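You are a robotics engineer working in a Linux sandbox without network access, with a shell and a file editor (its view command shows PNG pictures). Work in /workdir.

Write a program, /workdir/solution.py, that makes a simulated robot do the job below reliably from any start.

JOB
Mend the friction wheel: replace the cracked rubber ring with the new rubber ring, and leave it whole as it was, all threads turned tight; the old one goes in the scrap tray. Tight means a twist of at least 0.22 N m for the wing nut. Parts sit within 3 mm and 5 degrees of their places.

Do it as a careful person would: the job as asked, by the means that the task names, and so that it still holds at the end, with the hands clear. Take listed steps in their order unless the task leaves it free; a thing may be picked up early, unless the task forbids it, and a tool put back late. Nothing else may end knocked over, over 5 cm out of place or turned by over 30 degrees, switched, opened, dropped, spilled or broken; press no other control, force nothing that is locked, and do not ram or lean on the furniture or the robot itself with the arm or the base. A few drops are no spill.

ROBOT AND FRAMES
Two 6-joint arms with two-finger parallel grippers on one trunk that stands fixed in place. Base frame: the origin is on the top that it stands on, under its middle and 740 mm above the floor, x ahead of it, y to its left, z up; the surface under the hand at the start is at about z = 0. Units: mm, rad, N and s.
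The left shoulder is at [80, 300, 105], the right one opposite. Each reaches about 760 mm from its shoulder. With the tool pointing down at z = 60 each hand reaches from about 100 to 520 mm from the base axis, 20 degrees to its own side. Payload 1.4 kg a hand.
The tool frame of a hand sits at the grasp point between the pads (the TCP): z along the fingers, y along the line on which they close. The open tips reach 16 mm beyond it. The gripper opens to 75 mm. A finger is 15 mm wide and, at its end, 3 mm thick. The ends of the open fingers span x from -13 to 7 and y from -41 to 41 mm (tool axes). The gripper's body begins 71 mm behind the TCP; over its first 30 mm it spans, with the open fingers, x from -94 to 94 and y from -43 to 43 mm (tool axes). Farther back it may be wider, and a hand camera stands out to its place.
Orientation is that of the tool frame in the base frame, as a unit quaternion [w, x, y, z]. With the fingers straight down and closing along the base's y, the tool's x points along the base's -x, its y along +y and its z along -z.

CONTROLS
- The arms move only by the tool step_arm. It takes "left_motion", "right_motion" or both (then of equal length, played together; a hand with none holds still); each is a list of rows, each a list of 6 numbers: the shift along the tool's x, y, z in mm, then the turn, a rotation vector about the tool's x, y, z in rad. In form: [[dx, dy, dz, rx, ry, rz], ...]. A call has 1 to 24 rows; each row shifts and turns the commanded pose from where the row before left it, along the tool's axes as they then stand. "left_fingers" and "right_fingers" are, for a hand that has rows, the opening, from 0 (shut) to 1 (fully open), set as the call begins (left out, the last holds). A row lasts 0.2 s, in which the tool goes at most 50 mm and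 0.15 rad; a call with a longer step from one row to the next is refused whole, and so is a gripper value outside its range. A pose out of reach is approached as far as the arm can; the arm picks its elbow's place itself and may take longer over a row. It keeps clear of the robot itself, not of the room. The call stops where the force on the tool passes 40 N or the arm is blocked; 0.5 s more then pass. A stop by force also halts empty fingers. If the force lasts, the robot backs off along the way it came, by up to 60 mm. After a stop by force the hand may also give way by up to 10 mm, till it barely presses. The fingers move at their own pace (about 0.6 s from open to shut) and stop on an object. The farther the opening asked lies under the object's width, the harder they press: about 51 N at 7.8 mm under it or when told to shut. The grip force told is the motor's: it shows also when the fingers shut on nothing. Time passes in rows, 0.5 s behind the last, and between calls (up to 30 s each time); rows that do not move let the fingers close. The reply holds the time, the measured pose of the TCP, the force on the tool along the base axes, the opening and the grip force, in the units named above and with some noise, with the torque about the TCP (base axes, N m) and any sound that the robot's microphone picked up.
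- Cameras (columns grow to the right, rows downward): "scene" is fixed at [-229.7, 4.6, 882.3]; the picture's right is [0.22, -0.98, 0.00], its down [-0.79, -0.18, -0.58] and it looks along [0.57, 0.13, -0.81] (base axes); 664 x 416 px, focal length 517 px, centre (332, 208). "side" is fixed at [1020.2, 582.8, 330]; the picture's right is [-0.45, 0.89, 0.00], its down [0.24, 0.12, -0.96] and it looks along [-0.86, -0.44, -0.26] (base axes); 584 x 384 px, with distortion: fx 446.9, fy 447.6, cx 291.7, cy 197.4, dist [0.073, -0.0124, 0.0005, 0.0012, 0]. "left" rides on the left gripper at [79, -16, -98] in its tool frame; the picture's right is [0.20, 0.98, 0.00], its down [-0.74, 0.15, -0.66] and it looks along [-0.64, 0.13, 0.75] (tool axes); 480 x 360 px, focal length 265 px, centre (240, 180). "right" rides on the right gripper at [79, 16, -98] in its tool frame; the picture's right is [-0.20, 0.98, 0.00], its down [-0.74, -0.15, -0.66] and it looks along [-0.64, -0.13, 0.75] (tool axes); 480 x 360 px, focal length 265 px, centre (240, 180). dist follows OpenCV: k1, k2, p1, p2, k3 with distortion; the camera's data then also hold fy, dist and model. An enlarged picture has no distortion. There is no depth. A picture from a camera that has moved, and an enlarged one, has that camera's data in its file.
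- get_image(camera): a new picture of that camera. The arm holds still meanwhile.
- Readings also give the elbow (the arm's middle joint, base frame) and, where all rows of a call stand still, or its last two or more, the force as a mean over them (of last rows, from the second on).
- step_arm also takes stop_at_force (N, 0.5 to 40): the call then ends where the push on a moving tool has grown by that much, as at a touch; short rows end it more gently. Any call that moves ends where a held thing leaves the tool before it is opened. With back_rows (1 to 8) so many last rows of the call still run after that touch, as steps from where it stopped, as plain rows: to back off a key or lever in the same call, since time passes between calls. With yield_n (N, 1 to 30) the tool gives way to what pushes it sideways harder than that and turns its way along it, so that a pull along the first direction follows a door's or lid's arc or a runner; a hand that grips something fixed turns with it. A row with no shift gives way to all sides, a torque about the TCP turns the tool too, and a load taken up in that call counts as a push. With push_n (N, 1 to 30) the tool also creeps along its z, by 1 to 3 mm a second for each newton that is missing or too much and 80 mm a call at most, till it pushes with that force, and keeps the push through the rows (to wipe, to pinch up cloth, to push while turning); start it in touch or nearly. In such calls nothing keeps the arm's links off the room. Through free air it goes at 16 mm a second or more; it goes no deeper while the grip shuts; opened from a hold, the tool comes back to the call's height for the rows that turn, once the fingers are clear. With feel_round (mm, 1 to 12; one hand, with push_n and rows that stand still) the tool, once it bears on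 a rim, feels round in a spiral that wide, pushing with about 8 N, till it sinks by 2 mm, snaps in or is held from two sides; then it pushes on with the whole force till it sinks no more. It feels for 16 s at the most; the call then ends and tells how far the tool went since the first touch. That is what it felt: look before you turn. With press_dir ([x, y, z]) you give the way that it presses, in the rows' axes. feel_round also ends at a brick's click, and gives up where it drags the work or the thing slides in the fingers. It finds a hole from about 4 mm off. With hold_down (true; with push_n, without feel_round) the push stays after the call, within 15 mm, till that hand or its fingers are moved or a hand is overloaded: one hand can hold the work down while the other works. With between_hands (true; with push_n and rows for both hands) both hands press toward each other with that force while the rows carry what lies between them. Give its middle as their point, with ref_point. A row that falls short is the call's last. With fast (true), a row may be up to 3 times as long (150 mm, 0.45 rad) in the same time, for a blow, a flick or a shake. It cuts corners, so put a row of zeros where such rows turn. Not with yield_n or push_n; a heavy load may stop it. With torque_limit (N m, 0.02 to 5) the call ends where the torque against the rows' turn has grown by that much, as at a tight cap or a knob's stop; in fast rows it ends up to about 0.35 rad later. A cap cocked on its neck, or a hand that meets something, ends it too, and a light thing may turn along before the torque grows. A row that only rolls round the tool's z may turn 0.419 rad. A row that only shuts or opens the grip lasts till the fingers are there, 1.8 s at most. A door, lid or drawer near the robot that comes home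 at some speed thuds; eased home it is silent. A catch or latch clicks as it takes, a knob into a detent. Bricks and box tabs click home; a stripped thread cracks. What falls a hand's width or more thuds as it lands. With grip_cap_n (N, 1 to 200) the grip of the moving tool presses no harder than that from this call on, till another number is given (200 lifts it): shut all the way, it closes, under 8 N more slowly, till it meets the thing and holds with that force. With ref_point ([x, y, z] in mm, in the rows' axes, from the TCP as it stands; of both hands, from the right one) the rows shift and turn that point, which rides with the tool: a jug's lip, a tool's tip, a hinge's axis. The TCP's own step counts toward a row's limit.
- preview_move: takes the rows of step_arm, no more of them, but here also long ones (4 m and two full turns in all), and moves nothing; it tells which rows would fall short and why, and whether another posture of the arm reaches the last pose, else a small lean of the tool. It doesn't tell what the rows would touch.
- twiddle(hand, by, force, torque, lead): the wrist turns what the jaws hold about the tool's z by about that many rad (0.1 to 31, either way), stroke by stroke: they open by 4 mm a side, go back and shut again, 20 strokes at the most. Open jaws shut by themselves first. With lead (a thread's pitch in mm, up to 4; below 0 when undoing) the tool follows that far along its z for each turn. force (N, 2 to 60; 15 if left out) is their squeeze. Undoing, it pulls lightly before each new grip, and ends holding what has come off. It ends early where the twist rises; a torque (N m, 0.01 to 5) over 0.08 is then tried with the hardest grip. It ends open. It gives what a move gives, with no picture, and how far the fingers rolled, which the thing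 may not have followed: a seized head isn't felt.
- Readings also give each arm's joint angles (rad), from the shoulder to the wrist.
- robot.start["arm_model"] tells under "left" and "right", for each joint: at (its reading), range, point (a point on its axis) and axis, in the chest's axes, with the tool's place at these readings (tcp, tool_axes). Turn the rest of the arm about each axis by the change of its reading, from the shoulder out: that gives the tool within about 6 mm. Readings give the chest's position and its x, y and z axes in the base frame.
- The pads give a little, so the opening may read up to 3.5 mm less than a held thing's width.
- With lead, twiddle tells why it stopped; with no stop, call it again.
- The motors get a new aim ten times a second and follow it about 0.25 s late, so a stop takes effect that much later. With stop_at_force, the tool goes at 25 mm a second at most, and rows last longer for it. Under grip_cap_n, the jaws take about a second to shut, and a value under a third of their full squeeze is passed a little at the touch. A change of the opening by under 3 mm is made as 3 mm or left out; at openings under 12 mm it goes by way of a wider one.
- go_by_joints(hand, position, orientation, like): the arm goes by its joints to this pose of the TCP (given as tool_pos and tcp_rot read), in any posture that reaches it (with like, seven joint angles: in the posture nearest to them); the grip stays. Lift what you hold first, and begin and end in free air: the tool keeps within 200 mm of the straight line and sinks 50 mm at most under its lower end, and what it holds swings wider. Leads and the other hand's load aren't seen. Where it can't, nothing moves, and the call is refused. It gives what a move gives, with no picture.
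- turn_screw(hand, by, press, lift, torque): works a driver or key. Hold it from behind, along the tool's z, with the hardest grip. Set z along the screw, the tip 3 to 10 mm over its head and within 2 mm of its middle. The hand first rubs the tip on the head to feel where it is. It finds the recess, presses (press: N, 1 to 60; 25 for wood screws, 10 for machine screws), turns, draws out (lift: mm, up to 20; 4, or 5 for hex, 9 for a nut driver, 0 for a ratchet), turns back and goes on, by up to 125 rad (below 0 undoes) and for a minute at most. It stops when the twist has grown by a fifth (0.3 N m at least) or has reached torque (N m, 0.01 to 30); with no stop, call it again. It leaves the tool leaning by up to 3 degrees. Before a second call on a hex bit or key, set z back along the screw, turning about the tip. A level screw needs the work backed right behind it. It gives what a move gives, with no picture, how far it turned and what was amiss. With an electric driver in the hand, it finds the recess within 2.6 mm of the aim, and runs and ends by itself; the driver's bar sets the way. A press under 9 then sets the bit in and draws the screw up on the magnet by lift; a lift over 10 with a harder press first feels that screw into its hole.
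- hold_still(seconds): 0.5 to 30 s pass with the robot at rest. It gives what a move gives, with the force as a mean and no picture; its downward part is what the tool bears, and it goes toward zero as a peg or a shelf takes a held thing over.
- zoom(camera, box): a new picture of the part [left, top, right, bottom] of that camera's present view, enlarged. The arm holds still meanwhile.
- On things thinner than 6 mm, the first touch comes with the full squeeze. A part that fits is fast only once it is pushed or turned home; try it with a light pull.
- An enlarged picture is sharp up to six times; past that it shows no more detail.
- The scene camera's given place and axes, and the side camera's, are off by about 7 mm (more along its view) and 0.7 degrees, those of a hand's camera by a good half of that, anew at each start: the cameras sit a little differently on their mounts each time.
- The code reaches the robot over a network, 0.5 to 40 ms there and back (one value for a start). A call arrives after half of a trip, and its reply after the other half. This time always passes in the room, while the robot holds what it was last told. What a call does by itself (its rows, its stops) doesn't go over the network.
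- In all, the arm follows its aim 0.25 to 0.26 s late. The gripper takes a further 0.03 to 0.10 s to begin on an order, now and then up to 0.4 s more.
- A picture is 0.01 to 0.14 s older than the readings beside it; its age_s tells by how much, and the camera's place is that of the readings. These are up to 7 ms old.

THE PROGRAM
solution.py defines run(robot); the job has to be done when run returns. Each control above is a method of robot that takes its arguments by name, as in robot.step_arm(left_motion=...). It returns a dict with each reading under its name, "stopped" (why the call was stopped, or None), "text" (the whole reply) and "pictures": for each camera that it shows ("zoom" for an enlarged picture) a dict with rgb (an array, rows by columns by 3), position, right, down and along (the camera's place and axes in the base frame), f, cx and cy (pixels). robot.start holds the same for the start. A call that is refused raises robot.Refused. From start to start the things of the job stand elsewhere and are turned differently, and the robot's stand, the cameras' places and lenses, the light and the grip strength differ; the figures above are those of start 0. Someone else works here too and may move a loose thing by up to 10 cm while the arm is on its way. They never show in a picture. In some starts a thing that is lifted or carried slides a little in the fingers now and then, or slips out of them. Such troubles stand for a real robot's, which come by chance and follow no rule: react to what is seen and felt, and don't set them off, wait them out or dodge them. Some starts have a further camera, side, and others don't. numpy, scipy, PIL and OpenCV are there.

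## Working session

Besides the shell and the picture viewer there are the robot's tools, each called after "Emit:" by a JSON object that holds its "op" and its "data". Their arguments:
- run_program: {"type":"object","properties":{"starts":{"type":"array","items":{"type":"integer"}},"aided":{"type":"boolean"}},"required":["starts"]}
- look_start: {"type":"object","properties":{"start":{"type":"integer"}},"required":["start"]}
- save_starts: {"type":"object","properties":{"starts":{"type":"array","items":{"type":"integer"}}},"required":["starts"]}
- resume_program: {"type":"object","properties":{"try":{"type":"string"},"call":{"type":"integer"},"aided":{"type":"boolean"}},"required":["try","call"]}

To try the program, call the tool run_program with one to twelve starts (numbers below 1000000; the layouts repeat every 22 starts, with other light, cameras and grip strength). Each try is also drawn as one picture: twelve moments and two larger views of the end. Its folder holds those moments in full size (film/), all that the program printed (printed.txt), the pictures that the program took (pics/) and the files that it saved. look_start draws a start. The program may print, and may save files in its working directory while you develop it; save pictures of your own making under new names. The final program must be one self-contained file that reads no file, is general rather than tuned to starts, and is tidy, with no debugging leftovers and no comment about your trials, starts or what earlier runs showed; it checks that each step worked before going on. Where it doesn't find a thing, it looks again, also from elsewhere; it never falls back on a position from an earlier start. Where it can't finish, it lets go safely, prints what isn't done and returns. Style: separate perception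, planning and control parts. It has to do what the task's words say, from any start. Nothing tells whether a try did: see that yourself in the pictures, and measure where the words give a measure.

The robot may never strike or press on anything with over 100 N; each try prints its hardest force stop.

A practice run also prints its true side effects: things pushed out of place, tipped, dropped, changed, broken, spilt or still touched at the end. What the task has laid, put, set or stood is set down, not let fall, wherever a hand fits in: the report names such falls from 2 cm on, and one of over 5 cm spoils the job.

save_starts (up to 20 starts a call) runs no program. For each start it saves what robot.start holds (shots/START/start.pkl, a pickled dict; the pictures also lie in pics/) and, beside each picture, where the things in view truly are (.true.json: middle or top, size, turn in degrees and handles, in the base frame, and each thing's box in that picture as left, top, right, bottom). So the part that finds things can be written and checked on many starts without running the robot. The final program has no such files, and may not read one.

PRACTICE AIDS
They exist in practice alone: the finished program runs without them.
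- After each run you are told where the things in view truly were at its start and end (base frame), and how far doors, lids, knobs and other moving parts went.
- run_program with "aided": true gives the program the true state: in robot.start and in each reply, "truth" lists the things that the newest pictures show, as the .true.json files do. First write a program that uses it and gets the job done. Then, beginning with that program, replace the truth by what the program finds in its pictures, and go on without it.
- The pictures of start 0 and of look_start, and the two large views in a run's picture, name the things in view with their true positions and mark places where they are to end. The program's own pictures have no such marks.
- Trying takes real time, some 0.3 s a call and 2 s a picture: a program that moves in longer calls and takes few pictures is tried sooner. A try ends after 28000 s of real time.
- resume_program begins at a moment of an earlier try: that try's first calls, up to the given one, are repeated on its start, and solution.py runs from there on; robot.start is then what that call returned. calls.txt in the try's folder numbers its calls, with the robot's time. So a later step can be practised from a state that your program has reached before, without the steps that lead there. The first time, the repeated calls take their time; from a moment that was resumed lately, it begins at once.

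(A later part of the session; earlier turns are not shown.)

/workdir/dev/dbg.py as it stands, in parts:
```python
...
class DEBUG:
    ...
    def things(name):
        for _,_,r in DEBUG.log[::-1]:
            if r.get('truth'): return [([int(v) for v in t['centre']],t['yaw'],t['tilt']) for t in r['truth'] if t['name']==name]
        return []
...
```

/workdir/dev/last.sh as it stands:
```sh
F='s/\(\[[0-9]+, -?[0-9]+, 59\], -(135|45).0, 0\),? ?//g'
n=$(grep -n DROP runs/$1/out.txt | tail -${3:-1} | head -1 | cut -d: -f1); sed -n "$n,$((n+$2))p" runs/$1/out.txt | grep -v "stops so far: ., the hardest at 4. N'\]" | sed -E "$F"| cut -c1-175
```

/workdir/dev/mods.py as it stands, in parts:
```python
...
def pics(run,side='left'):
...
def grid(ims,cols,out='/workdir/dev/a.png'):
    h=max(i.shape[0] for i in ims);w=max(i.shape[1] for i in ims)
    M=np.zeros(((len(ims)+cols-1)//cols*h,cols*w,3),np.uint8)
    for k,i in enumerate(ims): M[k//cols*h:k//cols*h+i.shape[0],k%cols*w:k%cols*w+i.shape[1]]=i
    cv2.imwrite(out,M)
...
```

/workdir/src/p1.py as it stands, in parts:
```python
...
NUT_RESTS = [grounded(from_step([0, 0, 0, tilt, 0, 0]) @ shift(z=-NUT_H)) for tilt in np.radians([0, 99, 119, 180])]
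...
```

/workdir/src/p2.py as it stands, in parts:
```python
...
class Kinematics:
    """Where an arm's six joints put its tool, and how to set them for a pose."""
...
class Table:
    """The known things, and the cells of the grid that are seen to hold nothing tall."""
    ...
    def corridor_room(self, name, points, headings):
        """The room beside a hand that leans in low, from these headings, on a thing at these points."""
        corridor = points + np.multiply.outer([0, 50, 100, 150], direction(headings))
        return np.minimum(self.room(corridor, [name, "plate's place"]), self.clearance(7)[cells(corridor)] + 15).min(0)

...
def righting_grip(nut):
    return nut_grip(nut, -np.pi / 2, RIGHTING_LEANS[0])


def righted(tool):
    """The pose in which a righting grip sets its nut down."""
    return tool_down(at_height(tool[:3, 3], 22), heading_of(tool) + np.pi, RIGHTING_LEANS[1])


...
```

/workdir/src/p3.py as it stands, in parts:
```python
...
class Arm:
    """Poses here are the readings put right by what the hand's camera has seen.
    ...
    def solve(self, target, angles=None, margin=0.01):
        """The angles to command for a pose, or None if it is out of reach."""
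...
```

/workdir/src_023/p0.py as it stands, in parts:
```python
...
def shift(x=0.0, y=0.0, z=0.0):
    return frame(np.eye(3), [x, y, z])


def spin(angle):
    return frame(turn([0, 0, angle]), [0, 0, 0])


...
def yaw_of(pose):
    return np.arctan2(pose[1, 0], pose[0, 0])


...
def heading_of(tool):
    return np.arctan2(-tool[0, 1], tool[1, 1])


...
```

```bash
cd /workdir; F='s/\(\[[0-9]+, -?[0-9]+, 59\], -(135|45).0, 0\),? ?//g'; sed -E "$F" runs/028_start13/out.txt | grep -vE "^\[[0-9]+ [0-9]+s\] (wheel|camera|stroke|regrip)" | cut -c1-190 | sed -n 1,110p
```

```text
[0 0s] ===== find the wheel (ck 15)
[8 10s] locate wheel 0.55 [373.6 104.8   5.4] yaw 103 tilt 6.3 [([368, 127, 56], -135.0, 0)]
[20 26s] offsets [ 1.2 -0.7  2.1  4.4  0.6  1.6] [339.5 123.    0.3] 103.68510777204368 rms [0.4 0.9 0.7 0.3 0.7 0.8]
[20 26s] ===== find the tray (ck 14)
[22 33s] locate tray 0.96 [512.6 295.6  -0.9] yaw 44 tilt 0.4 [([514, 309, 15], -135.0, 0)]
[30 42s] ===== find the new ring (ck 13)
[32 45s] locate new ring 0.64 [255.5 240.8  -2.2] yaw 0 tilt 0.5 [([256, 250, 8], 76.0, 0)]
[32 45s] ===== find room for the clamp plate (ck 12)
[32 45s] ===== take off nut 1 (ck 11)
[34 48s] stud [134  48  37  28  29  10] [138  48  48  32  32  13] [-1.2 -0.6 -1.8]
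[37 51s] wings 45.0 47.354791617957375 
[39 54s] wings 45.0 48.74267602168186 
[43 60s]   ~stroke 48.5  o 13.6 F [ 0.5 -0.9 -7.6] T -0.12 p [-1.4  0.7  2.1] h 109 ([356, 171, 59], -117.0, 0)
[44 64s]   ~regrip  o 29.7 F [0.4 0.  0.7] T -0.01 p [1.4 1.3 0.5] h -90 ([356, 171, 59], -117.0, 0)
[45 68s]   ~stroke 48.6  o 15.0 F [ 0.2  0.3 -6.6] T -0.02 p [-2.1 -0.7  1.6] h 90 ([356, 171, 59], 61.0, 0)
[46 72s]   ~regrip  o 29.9 F [ 0.3 -0.8  0.3] T -0.01 p [0.7 0.3 1.3] h -90 ([356, 171, 59], 61.0, 0)
[47 75s]   ~stroke 49.3  o 15.2 F [-0.6 -1.  -8.3] T -0.01 p [-1.7  1.2  0.8] h 89 ([356, 171, 60], -121.0, 0)
[48 79s]   ~regrip  o 30.1 F [-0.2 -0.4  0.3] T -0.04 p [-0.1 -0.7 -1.4] h -90 ([356, 171, 60], -121.0, 0)
[49 82s]   ~stroke 49.9  o 15.2 F [ -1.3  -0.3 -10.1] T -0.02 p [-1.5  1.6  0.2] h 89 ([356, 171, 60], 57.0, 0)
[50 86s]   ~regrip  o 30.1 F [ 0.9 -0.3  1. ] T -0.01 p [-0.2  0.3  0.2] h -90 ([356, 171, 60], 57.0, 0)
[51 90s]   ~stroke 50.5  o 15.0 F [-0.7 -1.5 -9.3] T -0.02 p [-1.5  1.3  0.2] h 89 ([356, 171, 61], -129.0, 0)
[52 93s]   ~regrip  o 29.9 F [ 0.6 -0.9  0.8] T -0.01 p [-0.1 -0.9  0. ] h -90 ([356, 171, 61], -129.0, 0)
[53 97s]   ~stroke 51.1  o 14.3 F [-2.2 -0.6 -8.8] T -0.01 p [-1.3  1.8  0.4] h 90 ([356, 171, 62], 44.0, 0)
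[54 101s]   ~regrip  o 30.4 F [0.5 0.4 0.1] T 0.01 p [0.1 0.1 0.9] h -90 ([356, 171, 62], 44.0, 0)
[55 104s]   ~stroke 51.8  o 14.3 F [-1.2 -0.3 -6.8] T 0.03 p [-1.6  1.2  1.4] h 89 ([356, 171, 62], -137.0, 0)
[56 108s]   ~regrip  o 30.4 F [0.  0.1 1.4] T 0.01 p [-0.4 -0.5  0. ] h -90 ([356, 171, 62], -137.0, 0)
[57 111s]   ~stroke 52.4  o 14.3 F [-1.6  0.9 -7.3] T -0.02 p [-0.8  1.2  0.7] h 89 ([356, 171, 63], 43.0, 0)
[58 115s]   ~regrip  o 30.4 F [ 1.9 -0.7  1. ] T 0.0 p [-0.3 -0.5  0.8] h -90 ([356, 171, 63], 43.0, 0)
[59 118s]   ~stroke 53.0  o 14.3 F [-1.2 -0.5 -8.5] T -0.01 p [-1.4  1.4  1. ] h 89 ([356, 171, 63], -137.0, 0)
[60 122s]   ~regrip  o 30.4 F [ 0.2 -1.   0.2] T 0.0 p [ 0.1  1.5 -0.1] h -90 ([356, 171, 63], -137.0, 0)
[61 126s]   ~stroke 53.6  o 14.3 F [-1.7  0.6 -8.8] T -0.02 p [-1.7  0.5  0.6] h 89 ([356, 171, 64], 43.0, 0)
[62 130s]   ~regrip  o 30.4 F [0.2 0.9 0.4] T 0.01 p [ 0.2 -0.4 -0.3] h -90 ([356, 171, 64], 43.0, 0)
[63 133s]   ~stroke 54.3  o 14.3 F [-0.3  0.2 -7.7] T -0.02 p [-1.1  1.3  0.7] h 89 ([356, 171, 65], -137.0, 0)
[64 137s]   ~regrip  o 30.4 F [0.8 0.9 0.5] T 0.05 p [ 0.5 -0.  -0.2] h -90 ([356, 171, 65], -137.0, 0)
[65 140s]   ~stroke 54.9  o 14.3 F [ -0.9   0.1 -10.2] T 0.02 p [-1.2  1.6  0.7] h 89 ([356, 171, 65], 44.0, 0)
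[66 144s]   ~regrip  o 30.4 F [ 1.3 -1.   0.8] T 0.0 p [-0.5  0.3  0.6] h -90 ([356, 171, 65], 44.0, 0)
[67 148s]   ~stroke 55.5  o 14.3 F [-0.3 -0.4 -9.5] T -0.03 p [-1.1  1.6  0.7] h 89 ([356, 171, 66], -137.0, 0)
[68 152s]   ~regrip  o 30.4 F [-0.6  0.5  0.2] T -0.01 p [ 0.4 -0.   1.2] h -90 ([356, 171, 66], -137.0, 0)
[69 155s]   ~stroke 56.1  o 14.3 F [ 3.3 -1.   0.5] T -0.06 p [ 1.  -0.  11.9] h 89 ([357, 170, 78], 44.0, 0)
[70 156s] off at 56.8  o 14.3 F [ 0.1 -0.7 -0.7] T 0.0 p [354.4 157.   95.3] h 90 ([357, 170, 91], 44.0, 0)
[71 156s] refit [ 0.4  0.3 -0.7  0.  -0.8 -0. ]
[80 166s] set down nut 1 gap -3.0  o 14.3 F [ 0.1 -0.1  9. ] T 0.0 p [339.8 344.8  14.2] h -0 ([340, 359, 11], -11.0, 1)
[84 171s] locate nut 1 [338.8 345.   -0.9] yaw 168 tilt 0.0 ([340, 359, 10], -11.0, 0)
[84 171s] ===== drop 0 (ck 10)
[87 174s] locate nut 1 [339.2 344.1  -0.5] yaw 168 tilt 0.0 ([340, 359, 10], -11.0, 0)
[89 176s] close [338.6 344.4  -0.4] yaw 168 tilt 0.0 ([340, 359, 10], -11.0, 0)
[96 185s] DROP nut 1 r 90
[97 186s] SLIP nut 1 [347.8 201.5  83. ] yaw -43 tilt 0.5 ([341, 218, 10], 89.0, 0)
[97 186s] MISSED the nut 1 slipped out of the fingers
[100 188s] search nut 1 0.35 0.74 [338.4 206.9   0. ] yaw 90 tilt 0.0 [([341, 218, 10], 89.0, 0)]
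[122 213s] stray 0.87 [-0.7  0.7] lean -0.75 room 4 gap -0.9  o 35.6 F [1.3 0.  7.4] T 0.07 p [343.9 203.8  14.9] h -57 ([341, 218, 10], 89.0, 0)
[126 219s] stray up  o 12.3 F [-0.6  0.3 -0.1] T -0.01 p [336.8 210.1  95.8] h -57 ([337, 227, 92], 91.0, 3)
[135 230s] set down nut 1 gap -0.2  o 12.3 F [-0.8  0.   2.5] T -0.01 p [344.8 345.9  14.9] h 0 ([344, 360, 10], 175.0, 2)
[139 236s] locate nut 1 [342.2 345.8  -0.5] yaw 174 tilt 0.0 ([344, 360, 10], 176.0, 0)
[139 236s] RECOVERED ([344, 360, 10], 176.0, 0)
[139 236s] ===== drop 1 (ck 9)
[142 239s] locate nut 1 [342.2 345.1  -0.3] yaw 174 tilt 0.0 ([344, 360, 10], 176.0, 0)
[144 241s] close [342.4 345.3  -0.4] yaw 174 tilt 0.0 ([344, 360, 10], 176.0, 0)
[150 249s] DROP nut 1 r 46
[151 250s] SLIP nut 1 [352.6 157.   84.1] yaw -49 tilt 0.7 ([356, 171, 66], 126.0, 0)
[151 250s] MISSED the nut 1 slipped out of the fingers
[154 252s] wings 129.0 52.57618208836084 ([356, 171, 66], 126.0, 0)
[156 254s] wings 123.00000000000001 55.81455304105131 ([356, 171, 66], 126.0, 0)
[160 259s]   ~stroke 56.5  o 15.4 F [-0.2  0.4 -1.1] T 0.0 p [ 3.2 -0.8 11.3] h -31 ([359, 169, 77], 126.0, 1)
[170 270s] set down nut 1 gap -2.2  o 15.4 F [0.3 1.1 8.8] T 0.03 p [340.2 344.5  14.3] h 0 ([341, 359, 11], -168.0, 1)
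[174 275s] locate nut 1 [339.4 346.3  -0.5] yaw 9 tilt 0.0 ([341, 359, 10], -168.0, 0)
[174 275s] RECOVERED ([341, 359, 10], -168.0, 0)
[174 275s] ===== drop 2 (ck 8)
[177 278s] locate nut 1 [339.6 345.2   0.1] yaw 9 tilt 0.0 ([341, 359, 10], -168.0, 0)
[179 280s] close [339.3 345.2  -0.5] yaw 9 tilt 0.0 ([341, 359, 10], -168.0, 0)
[189 291s] DROP nut 1 r 64
[190 292s] SLIP nut 1 [353.  175.7  83.5] yaw -21 tilt 0.6 ([355, 189, 59], 162.0, 0)
[190 292s] MISSED the nut 1 slipped out of the fingers
[193 295s] wings 150.0 None ([355, 189, 59], 162.0, 0)
[195 296s] wings 159.0 None ([355, 189, 59], 162.0, 0)
[199 299s] search nut 1 0.34 0.84 [352.  177.5  48.5] yaw 160 tilt 0.0 [([355, 189, 59], 162.0, 0)]
[222 325s] stray 0.82 [ 2.1 -0.7] lean -0.00 room 11 gap -1.6  o 48.0 F [-3.9 -0.2  4.8] T -0.04 p [353.2 176.2  62.9] h -88 ([355, 189, 59], 162.0, 0)
[225 329s] stray up  o 34.8 F [-0.2 -0.6  0. ] T 0.01 p [355.3 175.3  97.7] h -88 ([357, 188, 93], 162.0, 0)
[235 341s] set down nut 1 gap -2.3  o 34.8 F [ 0.2 -1.1  8.8] T -0.02 p [340.8 345.8  14.4] h -0 ([343, 359, 11], -78.0, 1)
[239 346s] locate nut 1 [341.1 345.2  -0.9] yaw 99 tilt 0.0 ([343, 359, 10], -78.0, 0)
[239 346s] RECOVERED ([343, 359, 10], -78.0, 0)
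[239 346s] ===== drop 3 (ck 7)
[242 349s] locate nut 1 [341.2 345.2  -0.1] yaw 99 tilt 0.0 ([343, 359, 10], -78.0, 0)
[244 353s] close [342.3 342.7   0.4] yaw 99 tilt 0.0 ([343, 359, 10], -78.0, 0)
[252 366s] DROP nut 1 r 54
[253 368s] SLIP nut 1 [354.3 166.2  83. ] yaw -60 tilt 0.2 
[253 368s] MISSED the nut 1 slipped out of the fingers
[256 370s] wings 147.0 None 
[258 372s] wings 156.0 None 
[262 374s] search nut 1 0.38 0.66 [392.2 257.6   0. ] yaw 125 tilt 0.0 [([393, 271, 10], 125.0, 0)]
[265 379s] search nut 1 0.36 0.72 [395.5 256.3   0. ] yaw 120 tilt 0.0 [([393, 271, 10], 125.0, 0)]
[284 401s] stray 0.79 [-4.2  2.1] lean 0.00 room 1 gap 2.3  o 35.9 F [-0.4  0.4  7.5] T 0.0 p [390.9 258.4  18.3] h -38 ([393, 271, 10], 125.0, 0)
[287 410s] stray up  o 17.2 F [ 0.1 -0.2 -5. ] T 0.01 p [381.3 258.7  86.1] h -37 ([380, 270, 76], 116.0, 5)
[297 421s] set down nut 1 gap 2.4  o 17.2 F [ 2.1 -0.2  5.9] T -0.12 p [340.5 349.1  19.1] h -1 ([343, 362, 11], 170.0, 2)
[301 426s] locate nut 1 [341.  346.2   1. ] yaw 90 tilt 0.0 ([343, 361, 10], 171.0, 0)
[301 426s] RECOVERED ([343, 361, 10], 171.0, 0)
[301 426s] ===== drop 4 (ck 6)
[304 429s] locate nut 1 [340.8 347.3   1.1] yaw 96 tilt 0.0 ([343, 361, 10], 171.0, 0)
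[306 433s] close [342.5 345.    0.8] yaw 63 tilt 0.0 ([343, 361, 10], 171.0, 0)
[311 438s] TEXT ['stops so far: 1, the hardest at 41 N', 'stopped in row 1 (left hand): the force on the tool passed its limit at 41 N (the readings are from after the stop); the commanded p
[312 439s] TEXT ['stops so far: 1, the hardest at 41 N'] 0.0
[313 440s] TEXT ['stops so far: 1, the hardest at 41 N'] 29.9
[313 440s] MISSED the fingers didn't meet the nut 1
[314 442s] TEXT ['stops so far: 1, the hardest at 41 N'] 29.9
[315 445s] TEXT ['stops so far: 1, the hardest at 41 N'] 29.9
[316 445s] locate nut 1 [340.  346.6   0.8] yaw 165 tilt 0.0 ([342, 361, 10], 167.0, 0)
[317 447s] TEXT ['stops so far: 1, the hardest at 41 N'] 29.9
[318 447s] close [340.2 346.6   0.3] yaw 165 tilt 0.0 ([342, 361, 10], 167.0, 0)
[319 449s] TEXT ['stops so far: 1, the hardest at 41 N'] 29.9
[320 450s] TEXT ['stops so far: 1, the hardest at 41 N'] 29.9
```

View /workdir/runs/028_start13/film.png

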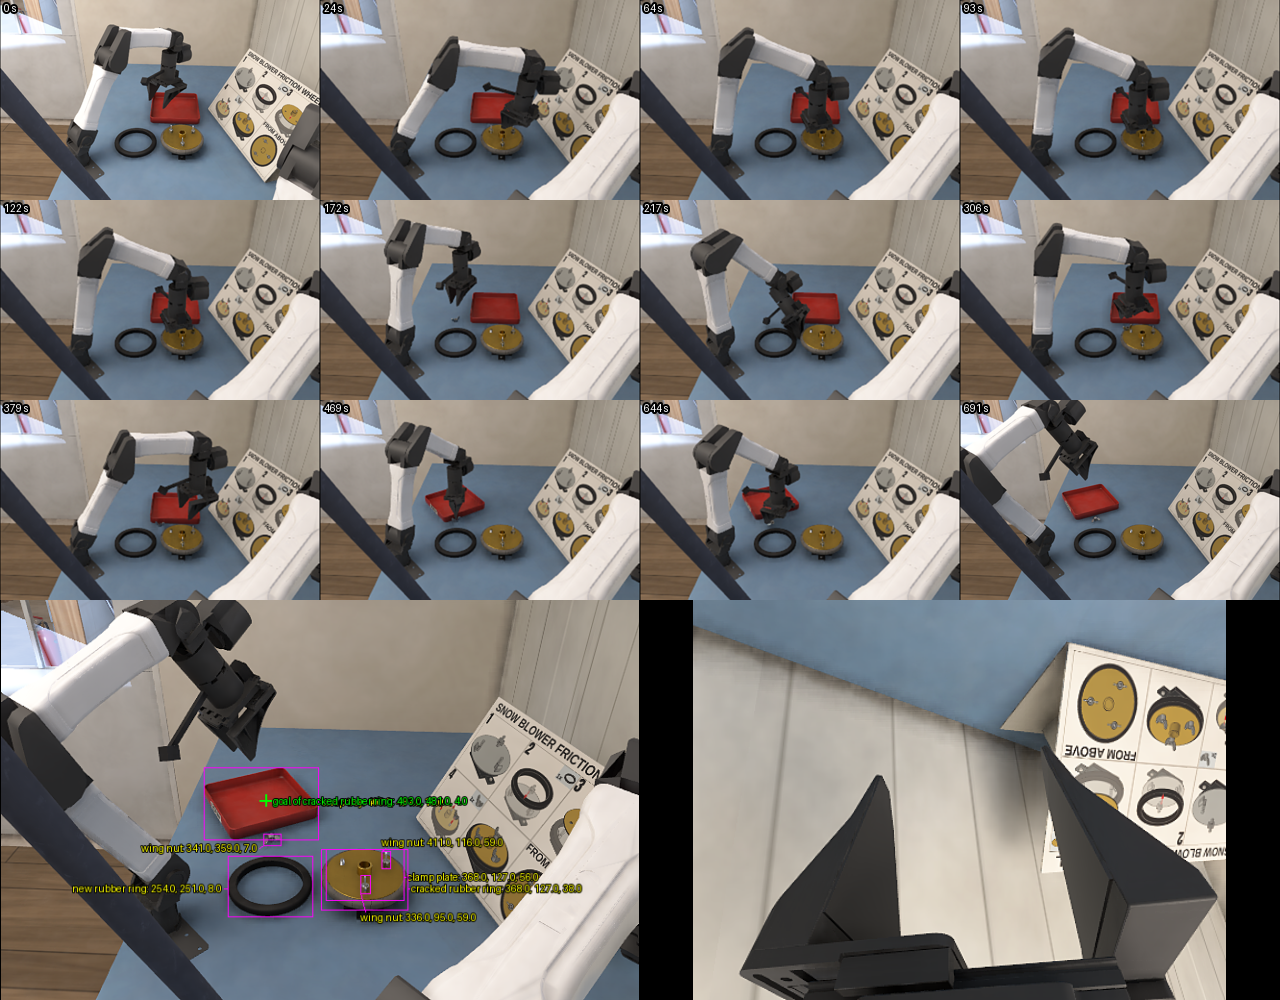

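```bash
cd /workdir; bash dev/last.sh 028_start5 30; echo; bash dev/last.sh 028_start2 45
```

```text
[458 590s] DROP nut 1 r 72
[459 591s] SLIP nut 1 [343.4 272.5  82.2] yaw -16 tilt 0.5 
[459 591s] MISSED the nut 1 slipped out of the fingers
[462 592s] search nut 1 0.74 0.84 [295.8 289.1  20. ] yaw 165 tilt 180.0 [([297, 288, 10], -14.0, 180)]
[482 617s] stray 0.78 [2.1 0.7] lean 0.00 room 15 gap -0.6  o 47.9 F [ 0.3 -0.7  9.6] T 0.03 p [298.4 289.5  15.4] h -102 ([297, 288, 10], -14.0, 180)
[485 621s] stray up  o 34.6 F [-1.3  0.7 -1.6] T 0.0 p [296.9 289.3  97. ] h -103 ([296, 288, 92], -14.0, 180)
[494 630s] set down nut 1 gap -0.7  o 34.6 F [-0.8  0.1  9.7] T 0.05 p [274.1 304.2  15.2] h -75 ([273, 302, 11], 18.0, 179)
[499 636s] search nut 1 0.71 0.85 [270.7 302.9  20. ] yaw 15 tilt 180.0 [([273, 302, 10], 17.0, 180)]
[523 664s] stray 0.77 [ 4.2 -1.4] lean 0.00 room 45 gap -1.5  o 47.9 F [-1.1  0.  10. ] T -0.01 p [275.1 301.8  14.5] h 105 ([273, 302, 10], 17.0, 180)
[526 668s] stray up  o 34.6 F [-0.1  0.1 -2. ] T -0.02 p [278.6 301.1  99.3] h 105 ([278, 303, 95], 17.0, 180)
[536 682s] set down nut 1 gap -1.0  o 34.6 F [ 0.9 -1.3  9.6] T 0.0 p [276.1 305.7  15.3] h -75 ([275, 304, 10], -162.0, 179)
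[541 688s] search nut 1 0.74 0.85 [272.  304.3  20. ] yaw 20 tilt 180.0 [([275, 304, 10], -162.0, 179)]
[562 713s] stray 0.77 [ 4.2 -2.1] lean 0.00 room 47 gap -1.4  o 47.5 F [0.1 1.  8.2] T -0.07 p [277.1 302.4  14.6] h 109 ([275, 304, 10], -162.0, 179)
[565 718s] stray up  o 34.9 F [-0.3  0.3 -1. ] T -0.01 p [278.5 302.1  97.4] h 109 ([278, 304, 93], -160.0, 179)
[575 731s] set down nut 1 gap -0.9  o 34.9 F [-1.3 -0.3  8.5] T -0.02 p [275.  305.2  15.1] h -75 ([274, 303, 11], 16.0, 180)
[580 737s] search nut 1 0.73 0.85 [271.3 304.3  20. ] yaw 15 tilt 180.0 [([274, 303, 10], 16.0, 180)]
[600 762s] stray 0.77 [ 4.2 -1.4] lean 0.00 room 45 gap -1.5  o 47.5 F [-2.4  1.3  9.3] T 0.05 p [275.3 302.7  14.5] h 104 ([274, 303, 10], 16.0, 180)
[603 766s] stray up  o 34.6 F [-0.3  1.1 -1. ] T -0.02 p [275.7 301.7  96.8] h 105 ([275, 303, 92], 16.0, 180)
[613 780s] set down nut 1 gap -0.9  o 34.6 F [-0.1 -0.8  9.7] T -0.01 p [275.  305.6  15.1] h -75 ([274, 303, 10], -163.0, 179)
[618 786s] search nut 1 0.73 0.85 [270.6 304.3  20. ] yaw 15 tilt 180.0 [([274, 303, 10], -163.0, 180)]
[639 812s] stray 0.76 [ 4.2 -1.4] lean 0.00 room 46 gap -1.4  o 47.5 F [-0.9  2.6 11.2] T -0.07 p [275.2 302.9  14.6] h 104 ([274, 303, 10], -163.0, 180)
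[642 816s] stray up  o 34.6 F [ 0.3  0.5 -0.3] T -0.01 p [276.  301.5  97.5] h 105 ([277, 302, 93], -163.0, 180)
[652 830s] set down nut 1 gap -1.0  o 34.6 F [ 0.1 -0.4  8.6] T -0.01 p [277.  305.7  15.2] h -75 ([276, 305, 10], 18.0, 179)
[657 836s] search nut 1 0.76 0.85 [272.6 305.6  20. ] yaw 20 tilt 180.0 [([276, 305, 10], 18.0, 180)]
[677 861s] stray 0.78 [ 4.9 -0.7] lean 0.00 room 47 gap -1.3  o 47.5 F [0.5 0.3 7.6] T -0.04 p [277.9 305.2  14.7] h 109 ([276, 305, 10], 18.0, 180)
[680 865s] stray up  o 34.6 F [ 0.3  0.5 -0.5] T -0.01 p [277.1 303.5  97.2] h 109 ([277, 305, 93], 19.0, 180)
[680 865s] MISSED nut 1 doesn't come to stand
[690 879s] set down nut 1 gap -0.6  o 34.6 F [-0.3 -0.9  9.5] T 0.01 p [275.8 306.5  15.2] h -75 ([275, 305, 10], -165.0, 179)
[695 885s] search nut 1 0.72 0.86 [272.6 304.9  20. ] yaw 15 tilt 180.0 [([275, 305, 10], -165.0, 180)]
[715 910s] stray 0.77 [ 3.5 -2.1] lean 0.00 room 45 gap -1.1  o 47.5 F [-0.6  0.7  7.9] T -0.03 p [276.1 303.4  14.9] h 104 ([275, 305, 10], -165.0, 180)
[718 914s] stray up  o 34.9 F [ 0.7  0.3 -0.9] T 0.02 p [276.7 303.7  97.7] h 104 ([276, 305, 93], -166.0, 179)

[581 770s] DROP nut 1 r 54
[582 772s] SLIP nut 1 [281.8 179.9  85. ] yaw -61 tilt 0.3 ([264, 195, 10], 58.0, 0)
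[582 772s] MISSED the nut 1 slipped out of the fingers
[585 774s] wings 150.0 None 
[587 776s] wings 165.0 None 
[613 803s] search nut 1 0.62 0.73 [48.9 -1.6  8.2] yaw -55 tilt 99.0 [([264, 195, 10], 58.0, 0)]
[614 808s] TEXT ["left hand out of reach, approached as far as the arm can: row 3 (row 3: the arm would meet the robot's body; short by 8.0 mm and 0.07 rad)"] 47.8
[614 808s] MISSED the arm was held up: out of reach
[621 815s] TEXT ["left hand out of reach, approached as far as the arm can: row 3 (row 3: the arm would meet the robot's body; short by 27.0 mm and 0.017 rad)"] 74.8
[629 824s] search nut 1 0.52 0.71 [ 65.3 218.3  11. ] yaw 0 tilt 119.0 [([264, 195, 10], 58.0, 0)]
[630 829s] TEXT ["left hand out of reach, approached as far as the arm can: row 2 (row 2: the arm would meet the robot's body; short by 11.0 mm and 0.017 rad)"] 47.8
[630 829s] MISSED the arm was held up: out of reach
[633 831s] search nut 1 0.86 0.76 [ 72.7 209.5  11. ] yaw -150 tilt 119.0 [([264, 195, 10], 58.0, 0)]
[636 840s] TEXT ["left hand out of reach, approached as far as the arm can: row 1 (row 1: the arm would meet the robot's body; short by 7.0 mm and 0.017 rad)"] 47.8
[637 841s] TEXT ["left hand out of reach, approached as far as the arm can: row 1 (row 1: the arm would meet the robot's body; short by 7.0 mm and 0.017 rad)"] 47.8
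[638 842s] TEXT ["left hand out of reach, approached as far as the arm can: row 1 (row 1: the arm would meet the robot's body; short by 7.0 mm and 0.017 rad)"] 47.8
[639 843s] TEXT ["left hand out of reach, approached as far as the arm can: row 1 (row 1: the arm would meet the robot's body; short by 6.0 mm and 0.017 rad)"] 47.8
[640 844s] TEXT ["left hand out of reach, approached as far as the arm can: row 1 (row 1: the arm would meet the robot's body; short by 6.0 mm and 0.017 rad)"] 47.8
[641 844s] TEXT ["left hand out of reach, approached as far as the arm can: row 1 (row 1: the arm would meet the robot's body; short by 8.0 mm and 0.017 rad)"] 47.8
[642 845s] TEXT ["left hand out of reach, approached as far as the arm can: row 1 (row 1: the arm would meet the robot's body; short by 12.0 mm and 0.017 rad)"] 47.8
[642 845s] stray 0.58 [-0.  0.] lean 0.00 room 132 gap 58.6  o 47.8 F [-0.4  0.5  0.9] T 0.01 p [ 66.9 219.3  74.6] h 24 ([264, 195, 10], 58.0, 0)
[643 846s] TEXT ["left hand out of reach, approached as far as the arm can: row 1 (row 1: the arm would meet the robot's body; short by 8.0 mm and 0.0 rad)"] 47.8
[644 848s] TEXT ["left hand out of reach, approached as far as the arm can: row 4 (row 4: the arm would meet the robot's body; short by 11.0 mm and 0.0 rad)"] 47.8
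[644 848s] MISSED the arm was held up: out of reach
[647 849s] search nut 1 0.99 0.75 [ 72.2 208.7  11. ] yaw -150 tilt 119.0 [([264, 195, 10], 58.0, 0)]
[648 855s] TEXT ["left hand out of reach, approached as far as the arm can: row 7 (row 7: the arm would meet the robot's body; short by 4.0 mm and 0.0 rad)"] 47.8
[648 855s] MISSED the arm was held up: out of reach
[648 855s] FAILED the arm was held up: out of reach
[651 858s] TEXT ["left hand out of reach, approached as far as the arm can: row 1 (row 1: the arm would meet the robot's body; short by 9.0 mm and 0.087 rad)"] 47.8
[651 858s] MISSED the arm was held up: out of reach
[653 859s] TEXT ["left hand out of reach, approached as far as the arm can: row 1 (row 1: the arm would meet the robot's body; short by 12.0 mm and 0.105 rad)"] 47.8
[653 859s] MISSED the arm was held up: out of reach
[655 861s] TEXT ["left hand out of reach, approached as far as the arm can: row 1 (row 1: the arm would meet the robot's body; short by 11.0 mm and 0.105 rad)"] 47.8
[655 861s] MISSED the arm was held up: out of reach
[657 863s] TEXT ["left hand out of reach, approached as far as the arm can: row 1 (row 1: the arm would meet the robot's body; short by 11.0 mm and 0.105 rad)"] 47.8
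[657 863s] MISSED the arm was held up: out of reach
[659 865s] TEXT ["left hand out of reach, approached as far as the arm can: row 1 (row 1: the arm would meet the robot's body; short by 11.0 mm and 0.105 rad)"] 47.8
[659 865s] MISSED the arm was held up: out of reach
[661 867s] TEXT ["left hand out of reach, approached as far as the arm can: row 1 (row 1: the arm would meet the robot's body; short by 10.0 mm and 0.105 rad)"] 47.8
[661 867s] MISSED the arm was held up: out of reach
[661 867s] real 1110.3304283618927
```

```bash
cd /workdir; bash dev/last.sh 028_start4 36; echo; cat dev/mods.py; cat dev/ed.py; cat dev/b.py
```

```text
[455 613s] DROP nut 1 r 110
[456 615s] SLIP nut 1 [419.  308.2  84. ] yaw -61 tilt 0.4 ([462, 302, 10], 27.0, 180)
[456 615s] MISSED the nut 1 slipped out of the fingers
[459 618s] search nut 1 0.86 0.84 [459.2 304.8  20. ] yaw 30 tilt 180.0 [([462, 302, 10], 27.0, 180)]
[482 645s] stray 0.77 [ 2.1 -1.4] lean -0.00 room 13 gap 0.9  o 47.5 F [1.2 0.3 4.7] T 0.01 p [461.7 303.6  16.9] h 104 ([462, 302, 10], 27.0, 180)
[485 649s] stray up  o 34.3 F [ 0.6 -0.5 -0.5] T 0.01 p [461.4 302.8  94.6] h 104 ([462, 301, 88], 28.0, 178)

import pickle,sys,json,glob,os
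import numpy as np
exec(open("/workdir/dev/dbg.py").read())
for f in sorted(glob.glob('/workdir/src/p*.py')): exec(compile(open(f).read(),f,'exec'))
np.set_printoptions(precision=2,suppress=True,linewidth=200)
def pics(run,side='left'):
    L=pickle.load(open(f'/workdir/runs/{run}/log.pkl','rb'));N=pickle.load(open(f'/workdir/runs/{run}/notes.pkl','rb'))
    out=[]
    for n in N:
        i,pose,tool,op=n[:4]
        bal=n[4] if len(n)>4 else colour_balance(pickle.load(open('/workdir/shots/14/start.pkl','rb'))['pictures']['left']['rgb'])
        raw=list(L[i][2]['pictures'].values())[0]
        p=Picture(raw,bal,pose,gripper_hulls(tool,op));p.tool=tool;p.index=i;p.truth=L[i][2].get('truth');out.append(p)
    return out
def ck(run,name): return pickle.load(open(f'/workdir/runs/{run}/ck_{name}.pkl','rb'))[1]
def draw(p,items,scale=2):
    im=cv2.resize(p.rgb[...,::-1],None,fx=scale,fy=scale,interpolation=cv2.INTER_CUBIC)
    for pts,col in items:
        pts=np.asarray(pts,float);uv=(p.project(pts) if pts.shape[-1]==3 else pts)
        for u in np.clip((uv.reshape(-1,2)+.5)*scale-.5,-99,9999): cv2.circle(im,(int(u[0]*8),int(u[1]*8)),8,col,-1,cv2.LINE_AA,3)
    return im
def drawfit(scale=2):
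    p,pose,os_=DEBUG.fit
    return draw(p,[(apply(pose,o.points),(0,0,255)) for o in os_],scale)
def grid(ims,cols,out='/workdir/dev/a.png'):
    h=max(i.shape[0] for i in ims);w=max(i.shape[1] for i in ims)
    M=np.zeros(((len(ims)+cols-1)//cols*h,cols*w,3),np.uint8)
    for k,i in enumerate(ims): M[k//cols*h:k//cols*h+i.shape[0],k%cols*w:k%cols*w+i.shape[1]]=i
    cv2.imwrite(out,M)
def shot(s):
    S=pickle.load(open(f'/workdir/shots/{s}/start.pkl','rb'))
    T={t['name']:t for c in glob.glob(f'/workdir/shots/{s}/pics/*.true.json') for t in json.load(open(c))['things']}
    return S,T
def sub(f,a,b):
    f='/workdir/src/'+f+'.py';s=open(f).read();assert s.count(a)==1,(f,a,s.count(a));open(f,'w').write(s.replace(a,b))
def between(f,a,b,new):
    f='/workdir/src/'+f+'.py';s=open(f).read();assert s.count(a)==1,(a,s.count(a));i=s.index(a);j=s.index(b,i+1);open(f,'w').write(s[:i]+new+s[j:])
#!/usr/bin/env python3
# b.py [ck=path] [stop=prefix] [patch=file] | final
import sys,zlib,base64,py_compile
a=dict(x.split('=',1) if '=' in x else (x,'') for x in sys.argv[1:])
R=lambda f:open('/workdir/'+f).read()
parts=[R(f'src/p{k}.py') for k in range(5)]
if 'final' in a:
    import re
    s='\n'.join(parts)
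    s=''.join(l for l in s.splitlines(True) if not l.rstrip().endswith('# dev'))
    s=re.sub(r'\n{4,}','\n\n\n',s)
else:
    s=parts[0]+R('dev/dbg.py')+''.join(parts[1:])+R('dev/tail.py')
    if 'ck' in a: s+='DEBUG.CK=%r\n'%base64.b64encode(zlib.compress(open(a['ck'],'rb').read())).decode()
    if 'stop' in a: s+='DEBUG.stop=%r\n'%a['stop']
    if 'patch' in a: s+=R(a['patch'])
open('/workdir/solution.py','w').write(s);py_compile.compile('/workdir/solution.py',doraise=True)
```

```bash
cd /workdir; cat dev/dbg.py | head -80; cat dev/tail.py; ls runs/028_start5
```

```text
import pickle as _pk, time as _tm, traceback as _tb
np.set_printoptions(precision=1,suppress=True,linewidth=200)
class DEBUG:
    log=[];notes=[];fit=None;out=None;link=None;plan=None;CK=None;stop=None;only=None
    NAMES={'plate':'clamp plate','wheel':'clamp plate','old ring':'cracked rubber ring','new ring':'new rubber ring','tray':'scrap tray'}
    @staticmethod
    def p(*a):
        if DEBUG.out is None: DEBUG.out=open('out.txt','w')
        t=DEBUG.link.readings['t'] if DEBUG.link else 0
        print(f'[{len(DEBUG.log)-1} {t:.0f}s]',*a,file=DEBUG.out,flush=True)
    @staticmethod
    def things(name):
        for _,_,r in DEBUG.log[::-1]:
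            if r.get('truth'): return [([int(v) for v in t['centre']],t['yaw'],t['tilt']) for t in r['truth'] if t['name']==name]
        return []
    @staticmethod
    def truth(name): return DEBUG.things(DEBUG.NAMES[name])
    @staticmethod
    def nut(arm):
        n=DEBUG.things('wing nut')
        return min(n,key=lambda t:np.linalg.norm(np.array(t[0])-arm.position)) if n else None
    @staticmethod
    def desc(T): return None if T is None else f'{T[:3,3]} yaw %.0f tilt %.1f'%tuple(np.degrees([yaw_of(T),tilt_of(T)]))
    @staticmethod
    def state(arm,tag,ref=np.zeros(3),name='nut',quiet=False):
        DEBUG.p(('  ~' if quiet else '')+tag,'STOP' if arm.link.readings['stopped'] else '','o',arm.opening,'F',arm.force,'T',arm.twist,'p',arm.position-ref,'h %.0f'%np.degrees(wrap(heading_of(arm.pose)-arm.azimuth(arm.position))),DEBUG.nut(arm) if name.startswith('nut') else DEBUG.truth(name))
    @staticmethod
    def extra():
        return [l for l in DEBUG.link.readings['text'].split('\n') if not (l.split(':')[0].startswith(('left_','right_','chest')) or l.startswith(('t:','head pan')) or 'joints allow' in l)]
    @staticmethod
    def save():
        _pk.dump(DEBUG.log,open('log.pkl','wb'));_pk.dump(DEBUG.notes,open('notes.pkl','wb'))
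    @staticmethod
    def dump(job):
        arm=lambda a:{k:v for k,v in a.__dict__.items() if k not in('link','kinematics')}|{'kin':dict(a.kinematics.__dict__)}
        return dict(arm=arm(job.arm),helper=arm(job.helper),table=dict(job.table.__dict__),rest={k:v for k,v in job.__dict__.items() if k not in('arm','helper','table','link','first_scene','threaded')},threaded={k:(w.stud,w.height) for k,w in job.threaded.items()})
    @staticmethod
    def begin(job,steps):
        DEBUG.link=job.link
        if DEBUG.CK: steps=[s for s in job.steps()][-DEBUG.CK['left']:]
        return steps
    @staticmethod
    def step(job,steps):
        DEBUG.p('=====',steps[0][0],'(ck %d)'%len(steps))
        _pk.dump(DEBUG.dump(job)|{'left':len(steps)},open('ck_%d.pkl'%len(steps),'wb'))
        if DEBUG.stop and steps[0][0].startswith(DEBUG.stop): raise SystemExit

_run=run
def run(robot):
    t=_tm.time();DEBUG.log.append(('start',{},robot.start))
    if DEBUG.CK:
        import base64,zlib
        ck=DEBUG.CK=_pk.loads(zlib.decompress(base64.b64decode(DEBUG.CK)))
        def init(job,robot):
            job.link=Link(robot);job.link.call('hold_still',seconds=0.5);job.__dict__.update(ck['rest'])
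            job.table=Table.__new__(Table);job.table.__dict__.update(ck['table'])
            for k in('arm','helper'):
                a=Arm.__new__(Arm);kin=Kinematics.__new__(Kinematics);kin.__dict__.update(ck[k].pop('kin'));a.__dict__.update(ck[k]);a.kinematics=kin;a.link=job.link;setattr(job,k,a)
            job.first_scene=job.scene();job.threaded={k:Wrench(job.arm,k,*v) for k,v in ck.get('threaded',{}).items()}
        Job.__init__=init
    try: _run(robot)
    except SystemExit: pass
    except Exception: DEBUG.p('CRASH',_tb.format_exc())
    finally: DEBUG.p('real',_tm.time()-t);DEBUG.save()
calls.txt
ck_10.pkl
ck_11.pkl
ck_12.pkl
ck_13.pkl
ck_14.pkl
ck_15.pkl
ck_5.pkl
ck_6.pkl
ck_7.pkl
ck_8.pkl
ck_9.pkl
film
film.png
log.pkl
notes.pkl
out.txt
pics
printed.txt
solution.py
```

```bash
cd /workdir; cat > dev/t_u.py <<'E'
exec(open('/workdir/dev/mods.py').read())
def load(run,n):
    ck=pickle.load(open(f'/workdir/runs/{run}/ck_{n}.pkl','rb'))
    table=Table.__new__(Table);table.__dict__.update(ck['table'])
    a=Arm.__new__(Arm);kin=Kinematics.__new__(Kinematics);kin.__dict__.update(ck['arm'].pop('kin'));a.__dict__.update(ck['arm']);a.kinematics=kin
    return a,table
if __name__=='__main__':
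  arm,table=load('028_start5',5)
  print(arm.kinematics.shoulder,{k:v[:3,3] for k,v in table.things.items()})
  for yaw in (15,195):
    nut=shift(272,304,0)@spin(np.radians(yaw))@NUT_RESTS[3]
    table.things['nut 1']=nut
    tool=righting_grip(nut).tool
    print(yaw,np.degrees(yaw_of(nut)),np.degrees(heading_of(tool)),[arm.solve(shift(z=r)@p) is not None for p in (tool,righted(tool)) for r in (-5,80)],table.corridor_room('nut 1',nut[:3,3],heading_of(tool)))
E
python dev/t_u.py
```

```text
[ 59.8 300.    0. ] {'wheel': array([403.61, 232.96,   0.  ]), 'old ring': array([403.61, 232.96,  30.  ]), 'plate': array([403.61, 232.96,  46.  ]), 'nut 1': array([274.38, 267.47,   0.58]), 'nut 2': array([371.38, 201.57,  48.5 ]), 'nut 3': array([446.92, 220.75,  48.5 ]), 'tray': array([559.97, 479.04,  -0.06]), 'new ring': array([196.33,  43.24,   3.16]), "plate's place": array([305., 385.,   0.])}
15 14.999999999999998 -75.0 [True, True, False, False] 32.774137315435595
195 -165.00000000000003 105.0 [True, True, True, True] 73.55808693116524
```

```bash
cd /workdir; for s in 0 1 7 11 20; do echo "== $s"; bash dev/last.sh 028_start$s 22 | cut -c1-165; done
```

```text
== 0
[327 456s] DROP nut 1 r 60
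[328 457s] SLIP nut 1 [272.1  55.1  81.8] yaw -10 tilt 0.5 ([277, 67, 59], 171.0, 0)
[328 457s] MISSED the nut 1 slipped out of the fingers
[339 466s] search nut 1 0.32 0.58 [261.3  63.5  48.5] yaw 125 tilt 0.0 [([277, 67, 59], 171.0, 0)]
[344 473s] search nut 1 0.41 0.60 [275.1  53.8  48.5] yaw 170 tilt 0.0 [([277, 67, 59], 171.0, 0)]
[353 486s] search nut 1 0.32 0.58 [259.9  63.5  48.5] yaw 125 tilt 0.0 [([277, 67, 59], 171.0, 0)]
[355 493s] FAILED nut 1 is nowhere to be seen
[361 505s] real 661.248283624649
== 1
[186 288s] DROP nut 1 r 48
[187 290s] SLIP nut 1 [299.2 203.9  82.5] yaw -6 tilt 0.1 ([289, 212, 62], 138.0, 49)
[187 290s] MISSED the nut 1 slipped out of the fingers
[202 302s] search nut 1 0.34 0.55 [399.3 117.7   8.2] yaw -110 tilt 99.0 [([289, 212, 62], 138.0, 49)]
[213 319s] search nut 1 0.34 0.70 [448.5 -19.2   0. ] yaw 135 tilt 0.0 [([289, 212, 62], 138.0, 49)]
[213 319s] RECOVERED 
[213 319s] ===== drop 1 (ck 9)
[214 328s] TEXT ['the left forearm leant on something, up to 6 N'] 30.0
[215 328s] locate nut 1 None 
[217 337s] TEXT ['the left forearm leant on something, up to 8 N'] 30.0
[218 337s] locate nut 1 None 
[235 357s] FAILED nut 1 is nowhere to be seen
[241 368s] real 463.6229045391083
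== 7
[214 313s] DROP nut 1 r 61
[215 314s] SLIP nut 1 [393.3 226.6  84. ] yaw 30 tilt 0.3 ([393, 224, 59], 31.0, 0)
[215 314s] MISSED the nut 1 slipped out of the fingers
[218 319s] wings 165.0 None ([393, 224, 59], 31.0, 0)
[220 320s] wings 177.0 None ([393, 224, 59], 31.0, 0)
[226 324s] search nut 1 0.38 0.70 [408.3 142.9  56.7] yaw 35 tilt 99.0 [([393, 224, 59], 31.0, 0)]
[248 349s] stray 0.00 [0. 0.] lean -0.75 room 6 gap 0.8  o 47.9 F [0.6 0.  3.8] T 0.0 p [421.7 128.   65.1] h -45 
[251 353s] MISSED the fingers didn't meet the nut 1
[255 357s] search nut 1 0.31 0.67 [419.1 130.4  56.7] yaw -95 tilt 99.0 [([393, 224, 59], 31.0, 0)]
[272 377s] stray 0.79 [-5.3  4.9] lean -0.30 room 6 gap 18.3  o 45.8 F [-2.8  1.9  4.5] T 0.01 p [397.8 136.   83.9] h -10 
[294 397s] stray 0.29 [-0.  0.] lean -0.55 room 6 gap 0.3  o 42.9 F [-0.5  1.   3. ] T -0.05 p [404.9 132.8  65.5] h -24 
[297 400s] MISSED the fingers didn't meet the nut 1
[301 404s] search nut 1 0.36 0.77 [403.2 123.8  56.7] yaw 105 tilt 99.0 [([393, 224, 59], 31.0, 0)]
[318 424s] stray 0.79 [ 3.1 11.4] lean -0.30 room 8 gap 17.3  o 36.4 F [-1.8  0.7  4.8] T -0.04 p [414.6 137.3  82.8] h -36 
[340 444s] stray 0.01 [0. 0.] lean -0.55 room 8 gap 0.4  o 31.6 F [-0.4  1.   4.8] T -0.02 p [409.9 128.2  65.7] h -49 
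[343 448s] MISSED the fingers didn't meet the nut 1
[347 452s] search nut 1 0.33 0.76 [412.2 112.5  56.7] yaw -120 tilt 99.0 [([393, 224, 59], 31.0, 0)]
[368 474s] stray 0.68 [-1.3 -4.7] lean -0.30 room 11 gap 1.0  o 47.7 F [-0.7 -0.7  6.9] T 0.05 p [396.3 116.3  66.5] h -1 
[371 478s] MISSED the fingers didn't meet the nut 1
[371 478s] FAILED the fingers didn't meet the nut 1
[378 489s] real 662.2913131713867
== 11
[310 430s] DROP nut 1 r 62
[311 431s] SLIP nut 1 [348.8 219.6  82.6] yaw -0 tilt 0.7 ([350, 224, 59], -179.0, 0)
[311 431s] MISSED the nut 1 slipped out of the fingers
[314 432s] search nut 1 0.36 0.58 [347.2 221.6  48.5] yaw 0 tilt 0.0 [([350, 224, 59], -179.0, 0)]
[321 442s] search nut 1 0.46 0.66 [345.1 222.2  48.5] yaw 175 tilt 0.0 [([350, 224, 59], -179.0, 0)]
[324 447s] search nut 1 0.35 0.74 [327.1 232.1  48.5] yaw 125 tilt 0.0 [([350, 224, 59], -179.0, 0)]
[348 472s] stray 0.57 [ 0. -0.] lean 0.00 room 9 gap 0.0  o 35.9 F [1.7 0.9 8.1] T 0.01 p [327.9 234.3  64.5] h -56 ([352, 229, 59], 178.0, 29)
[351 476s] MISSED the fingers didn't meet the nut 1
[355 480s] search nut 1 0.33 0.63 [399.1 228.    0. ] yaw 15 tilt 0.0 [([354, 231, 57], -177.0, 30)]
[358 485s] search nut 1 0.31 0.55 [380.9 232.   20. ] yaw 155 tilt 180.0 [([354, 231, 57], -177.0, 30)]
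[369 497s] search nut 1 0.47 0.77 [391.8 241.7   8.2] yaw 175 tilt 99.0 [([354, 231, 57], -177.0, 30)]
[389 520s] stray 0.58 [-0. -0.] lean 0.00 room 9 gap 0.9  o 36.6 F [ 1.7 -0.9  7.3] T -0.06 p [393.3 251.6  16.9] h 18 ([354, 231, 57], -177.0, 30)
[392 524s] MISSED the fingers didn't meet the nut 1
[408 538s] search nut 1 0.57 0.73 [377.4 246.4  11. ] yaw -170 tilt 119.0 [([354, 231, 57], -177.0, 30)]
[434 566s] stray 0.23 [-0. -0.] lean -0.55 room 6 gap -0.3  o 42.8 F [0.5 2.4 9.7] T 0.0 p [376.  258.2  16.4] h -27 ([355, 227, 11], 129.0, 76)
[437 570s] MISSED the fingers didn't meet the nut 1
[464 601s] FAILED nut 1 is nowhere to be seen
[470 611s] real 864.8836624622345
== 20
[291 439s] DROP nut 1 r 51
[292 440s] SLIP nut 1 [347.1 169.2  85.8] yaw -11 tilt 0.2 
[292 440s] MISSED the nut 1 slipped out of the fingers
[295 443s] wings 153.0 None 
[297 445s] wings 156.0 None 
[301 447s] search nut 1 0.44 0.70 [342.8 202.3  11. ] yaw 40 tilt 119.0 [([348, 198, 7], -152.0, 99)]
[308 462s] stray 0.10 [-0.  0.] lean 0.00 room -4 gap 45.0  o 45.9 F [-0.1  0.7  6.5] T 0.03 p [350.8 196.2  61. ] h 120 ([348, 198, 7], -152.0, 99)
[316 473s] stray 0.42 [-0.  0.] lean -0.30 room -6 gap 44.1  o 45.9 F [-3.1  2.   5.4] T 0.05 p [350.6 193.6  60.9] h 120 ([348, 198, 7], -152.0, 99)
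[325 489s] stray 0.77 [ 2.4 -1.2] lean -0.75 room -7 gap 46.7  o 46.1 F [-1.9  3.9  9.3] T -0.14 p [351.9 195.5  62.5] h -45 ([348, 198, 7], -152.0, 99)
[325 489s] MISSED the fingers don't get at nut 1
[329 494s] search nut 1 0.53 0.77 [343.1 199.9  11. ] yaw 40 tilt 119.0 [([348, 198, 7], -152.0, 99)]
[336 509s] stray 0.04 [-0.  0.] lean 0.00 room -7 gap 47.4  o 45.8 F [-0.2  0.7  7.5] T -0.01 p [351.3 189.8  63.4] h 121 ([348, 198, 7], -152.0, 99)
[346 522s] stray 0.38 [-0.  0.] lean -0.30 room -8 gap 44.9  o 45.9 F [-0.4  2.   3.7] T 0.05 p [351.2 192.3  61.7] h 121 ([348, 198, 7], -152.0, 99)
[355 538s] stray 0.76 [1.5 1.5] lean -0.75 room -5 gap 44.7  o 46.1 F [-2.9  3.6  5.5] T -0.09 p [348.6 198.7  60.5] h -46 ([348, 198, 7], -152.0, 99)
[355 538s] MISSED the fingers don't get at nut 1
[359 542s] search nut 1 0.46 0.79 [352.3 204.8   8.2] yaw 5 tilt 99.0 [([348, 198, 7], -152.0, 99)]
[365 556s] stray 0.02 [-0.  0.] lean -0.00 room -6 gap 47.8  o 47.9 F [-1.5  0.9  7.9] T 0.03 p [353.5 189.4  63.8] h 116 ([348, 198, 7], -152.0, 99)
[374 568s] stray 0.33 [-0.  0.] lean -0.30 room -5 gap 44.7  o 47.9 F [-1.6  2.4  5.4] T 0.02 p [352.7 194.1  61.5] h 115 ([348, 198, 7], -152.0, 99)
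[382 578s] stray 0.17 [-0.  0.] lean -0.30 room -5 gap 44.6  o 48.1 F [-2.7  3.1  7.3] T -0.06 p [351.4 194.8  61.4] h 130 ([348, 198, 7], -152.0, 99)
[382 578s] MISSED the fingers don't get at nut 1
[386 585s] search nut 1 0.49 0.75 [343.2 200.2  11. ] yaw 35 tilt 119.0 [([348, 198, 7], -152.0, 99)]
[392 600s] stray 0.02 [-0.  0.] lean -0.00 room -7 gap 47.4  o 45.9 F [0.7 2.  5.5] T 0.0 p [350.9 190.   63.4] h 115 ([348, 198, 7], -152.0, 99)
[400 610s] stray 0.25 [-0.  0.] lean -0.30 room -7 gap 45.7  o 46.1 F [-2.   2.8  7.5] T -0.09 p [350.2 190.6  62.5] h 131 ([348, 198, 7], -152.0, 99)
```

```bash
cd /workdir; cat dev/t_z.py; cat > dev/t_v.py <<'E'
exec(open('/workdir/dev/t_u.py').read().split("if __name__")[0])
ims=[]
for run,idx in (('028_start0',(338,339,343,344)),('028_start7',(222,223,224,225)),('028_start11',(313,314,320,321))):
    for p in pics(run):
        if p.index in idx: ims.append(p.rgb[...,::-1]);print(run,p.index,p.rgb.shape)
grid([cv2.resize(i,(400,300)) for i in ims],4)
E
python dev/t_v.py
```

```text
exec(open('/workdir/dev/mods.py').read())
import re
out=[]
for d in sorted(glob.glob('/workdir/runs/02[36]_*')):
    run=d.split('/')[-1];P={p.index:p for p in pics(run)}
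    cks=sorted(glob.glob(d+'/ck_*.pkl'),key=os.path.getmtime);ck=pickle.load(open(cks[-1],'rb'));T_=Table.__new__(Table);T_.__dict__.update(ck['table'])
    for l in open(d+'/out.txt'):
        m=re.match(r'\[(\d+) \d+s\] search (nut \d) (\S+) (\S+) \[([^]]*)\] yaw (\S+) tilt (\S+) (.*)',l)
        if not m or run.startswith('023'): continue
        p=np.array(m[5].split(),float);T=eval(m[8])
        T=[t for t in T if not(t[0][2]==59 and t[1] in(-135,-45))]
        t=min(T,key=lambda t:np.linalg.norm(np.array(t[0][:2])-p[:2]))
        if apart(t[0],p)>25 or 90<t[2]<130 and len(out)%3: out.append(0);continue
        g=at_height((p+np.array(t[0]))/2,NUT_SEAT if p[2]>40 else 0)
        pic=P[int(m[1])].past(T_.hulls(m[2],g[2]))
        all_=list(NUT_RESTS);sc=[]
        for r in all_:
            NUT_RESTS[:]=[r];sc.append(match_nut(pic,g).score)
        NUT_RESTS[:]=all_
        out.append(0)
        k=int(np.argmax(sc));ok=abs([0,99,119,180][k]-t[2])<25
        if not ok or t[2]==180 or (k==0 and sc[0]-sc[3]<0.06): print(run,m[1],t[2],np.round(sc,2),'' if ok else 'WRONG')
print(len(out))
028_start0 338 (360, 480, 3)
028_start0 339 (360, 480, 3)
028_start0 343 (360, 480, 3)
028_start0 344 (360, 480, 3)
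028_start7 223 (360, 480, 3)
028_start7 225 (360, 480, 3)
028_start11 313 (360, 480, 3)
028_start11 314 (360, 480, 3)
028_start11 320 (360, 480, 3)
028_start11 321 (360, 480, 3)
```

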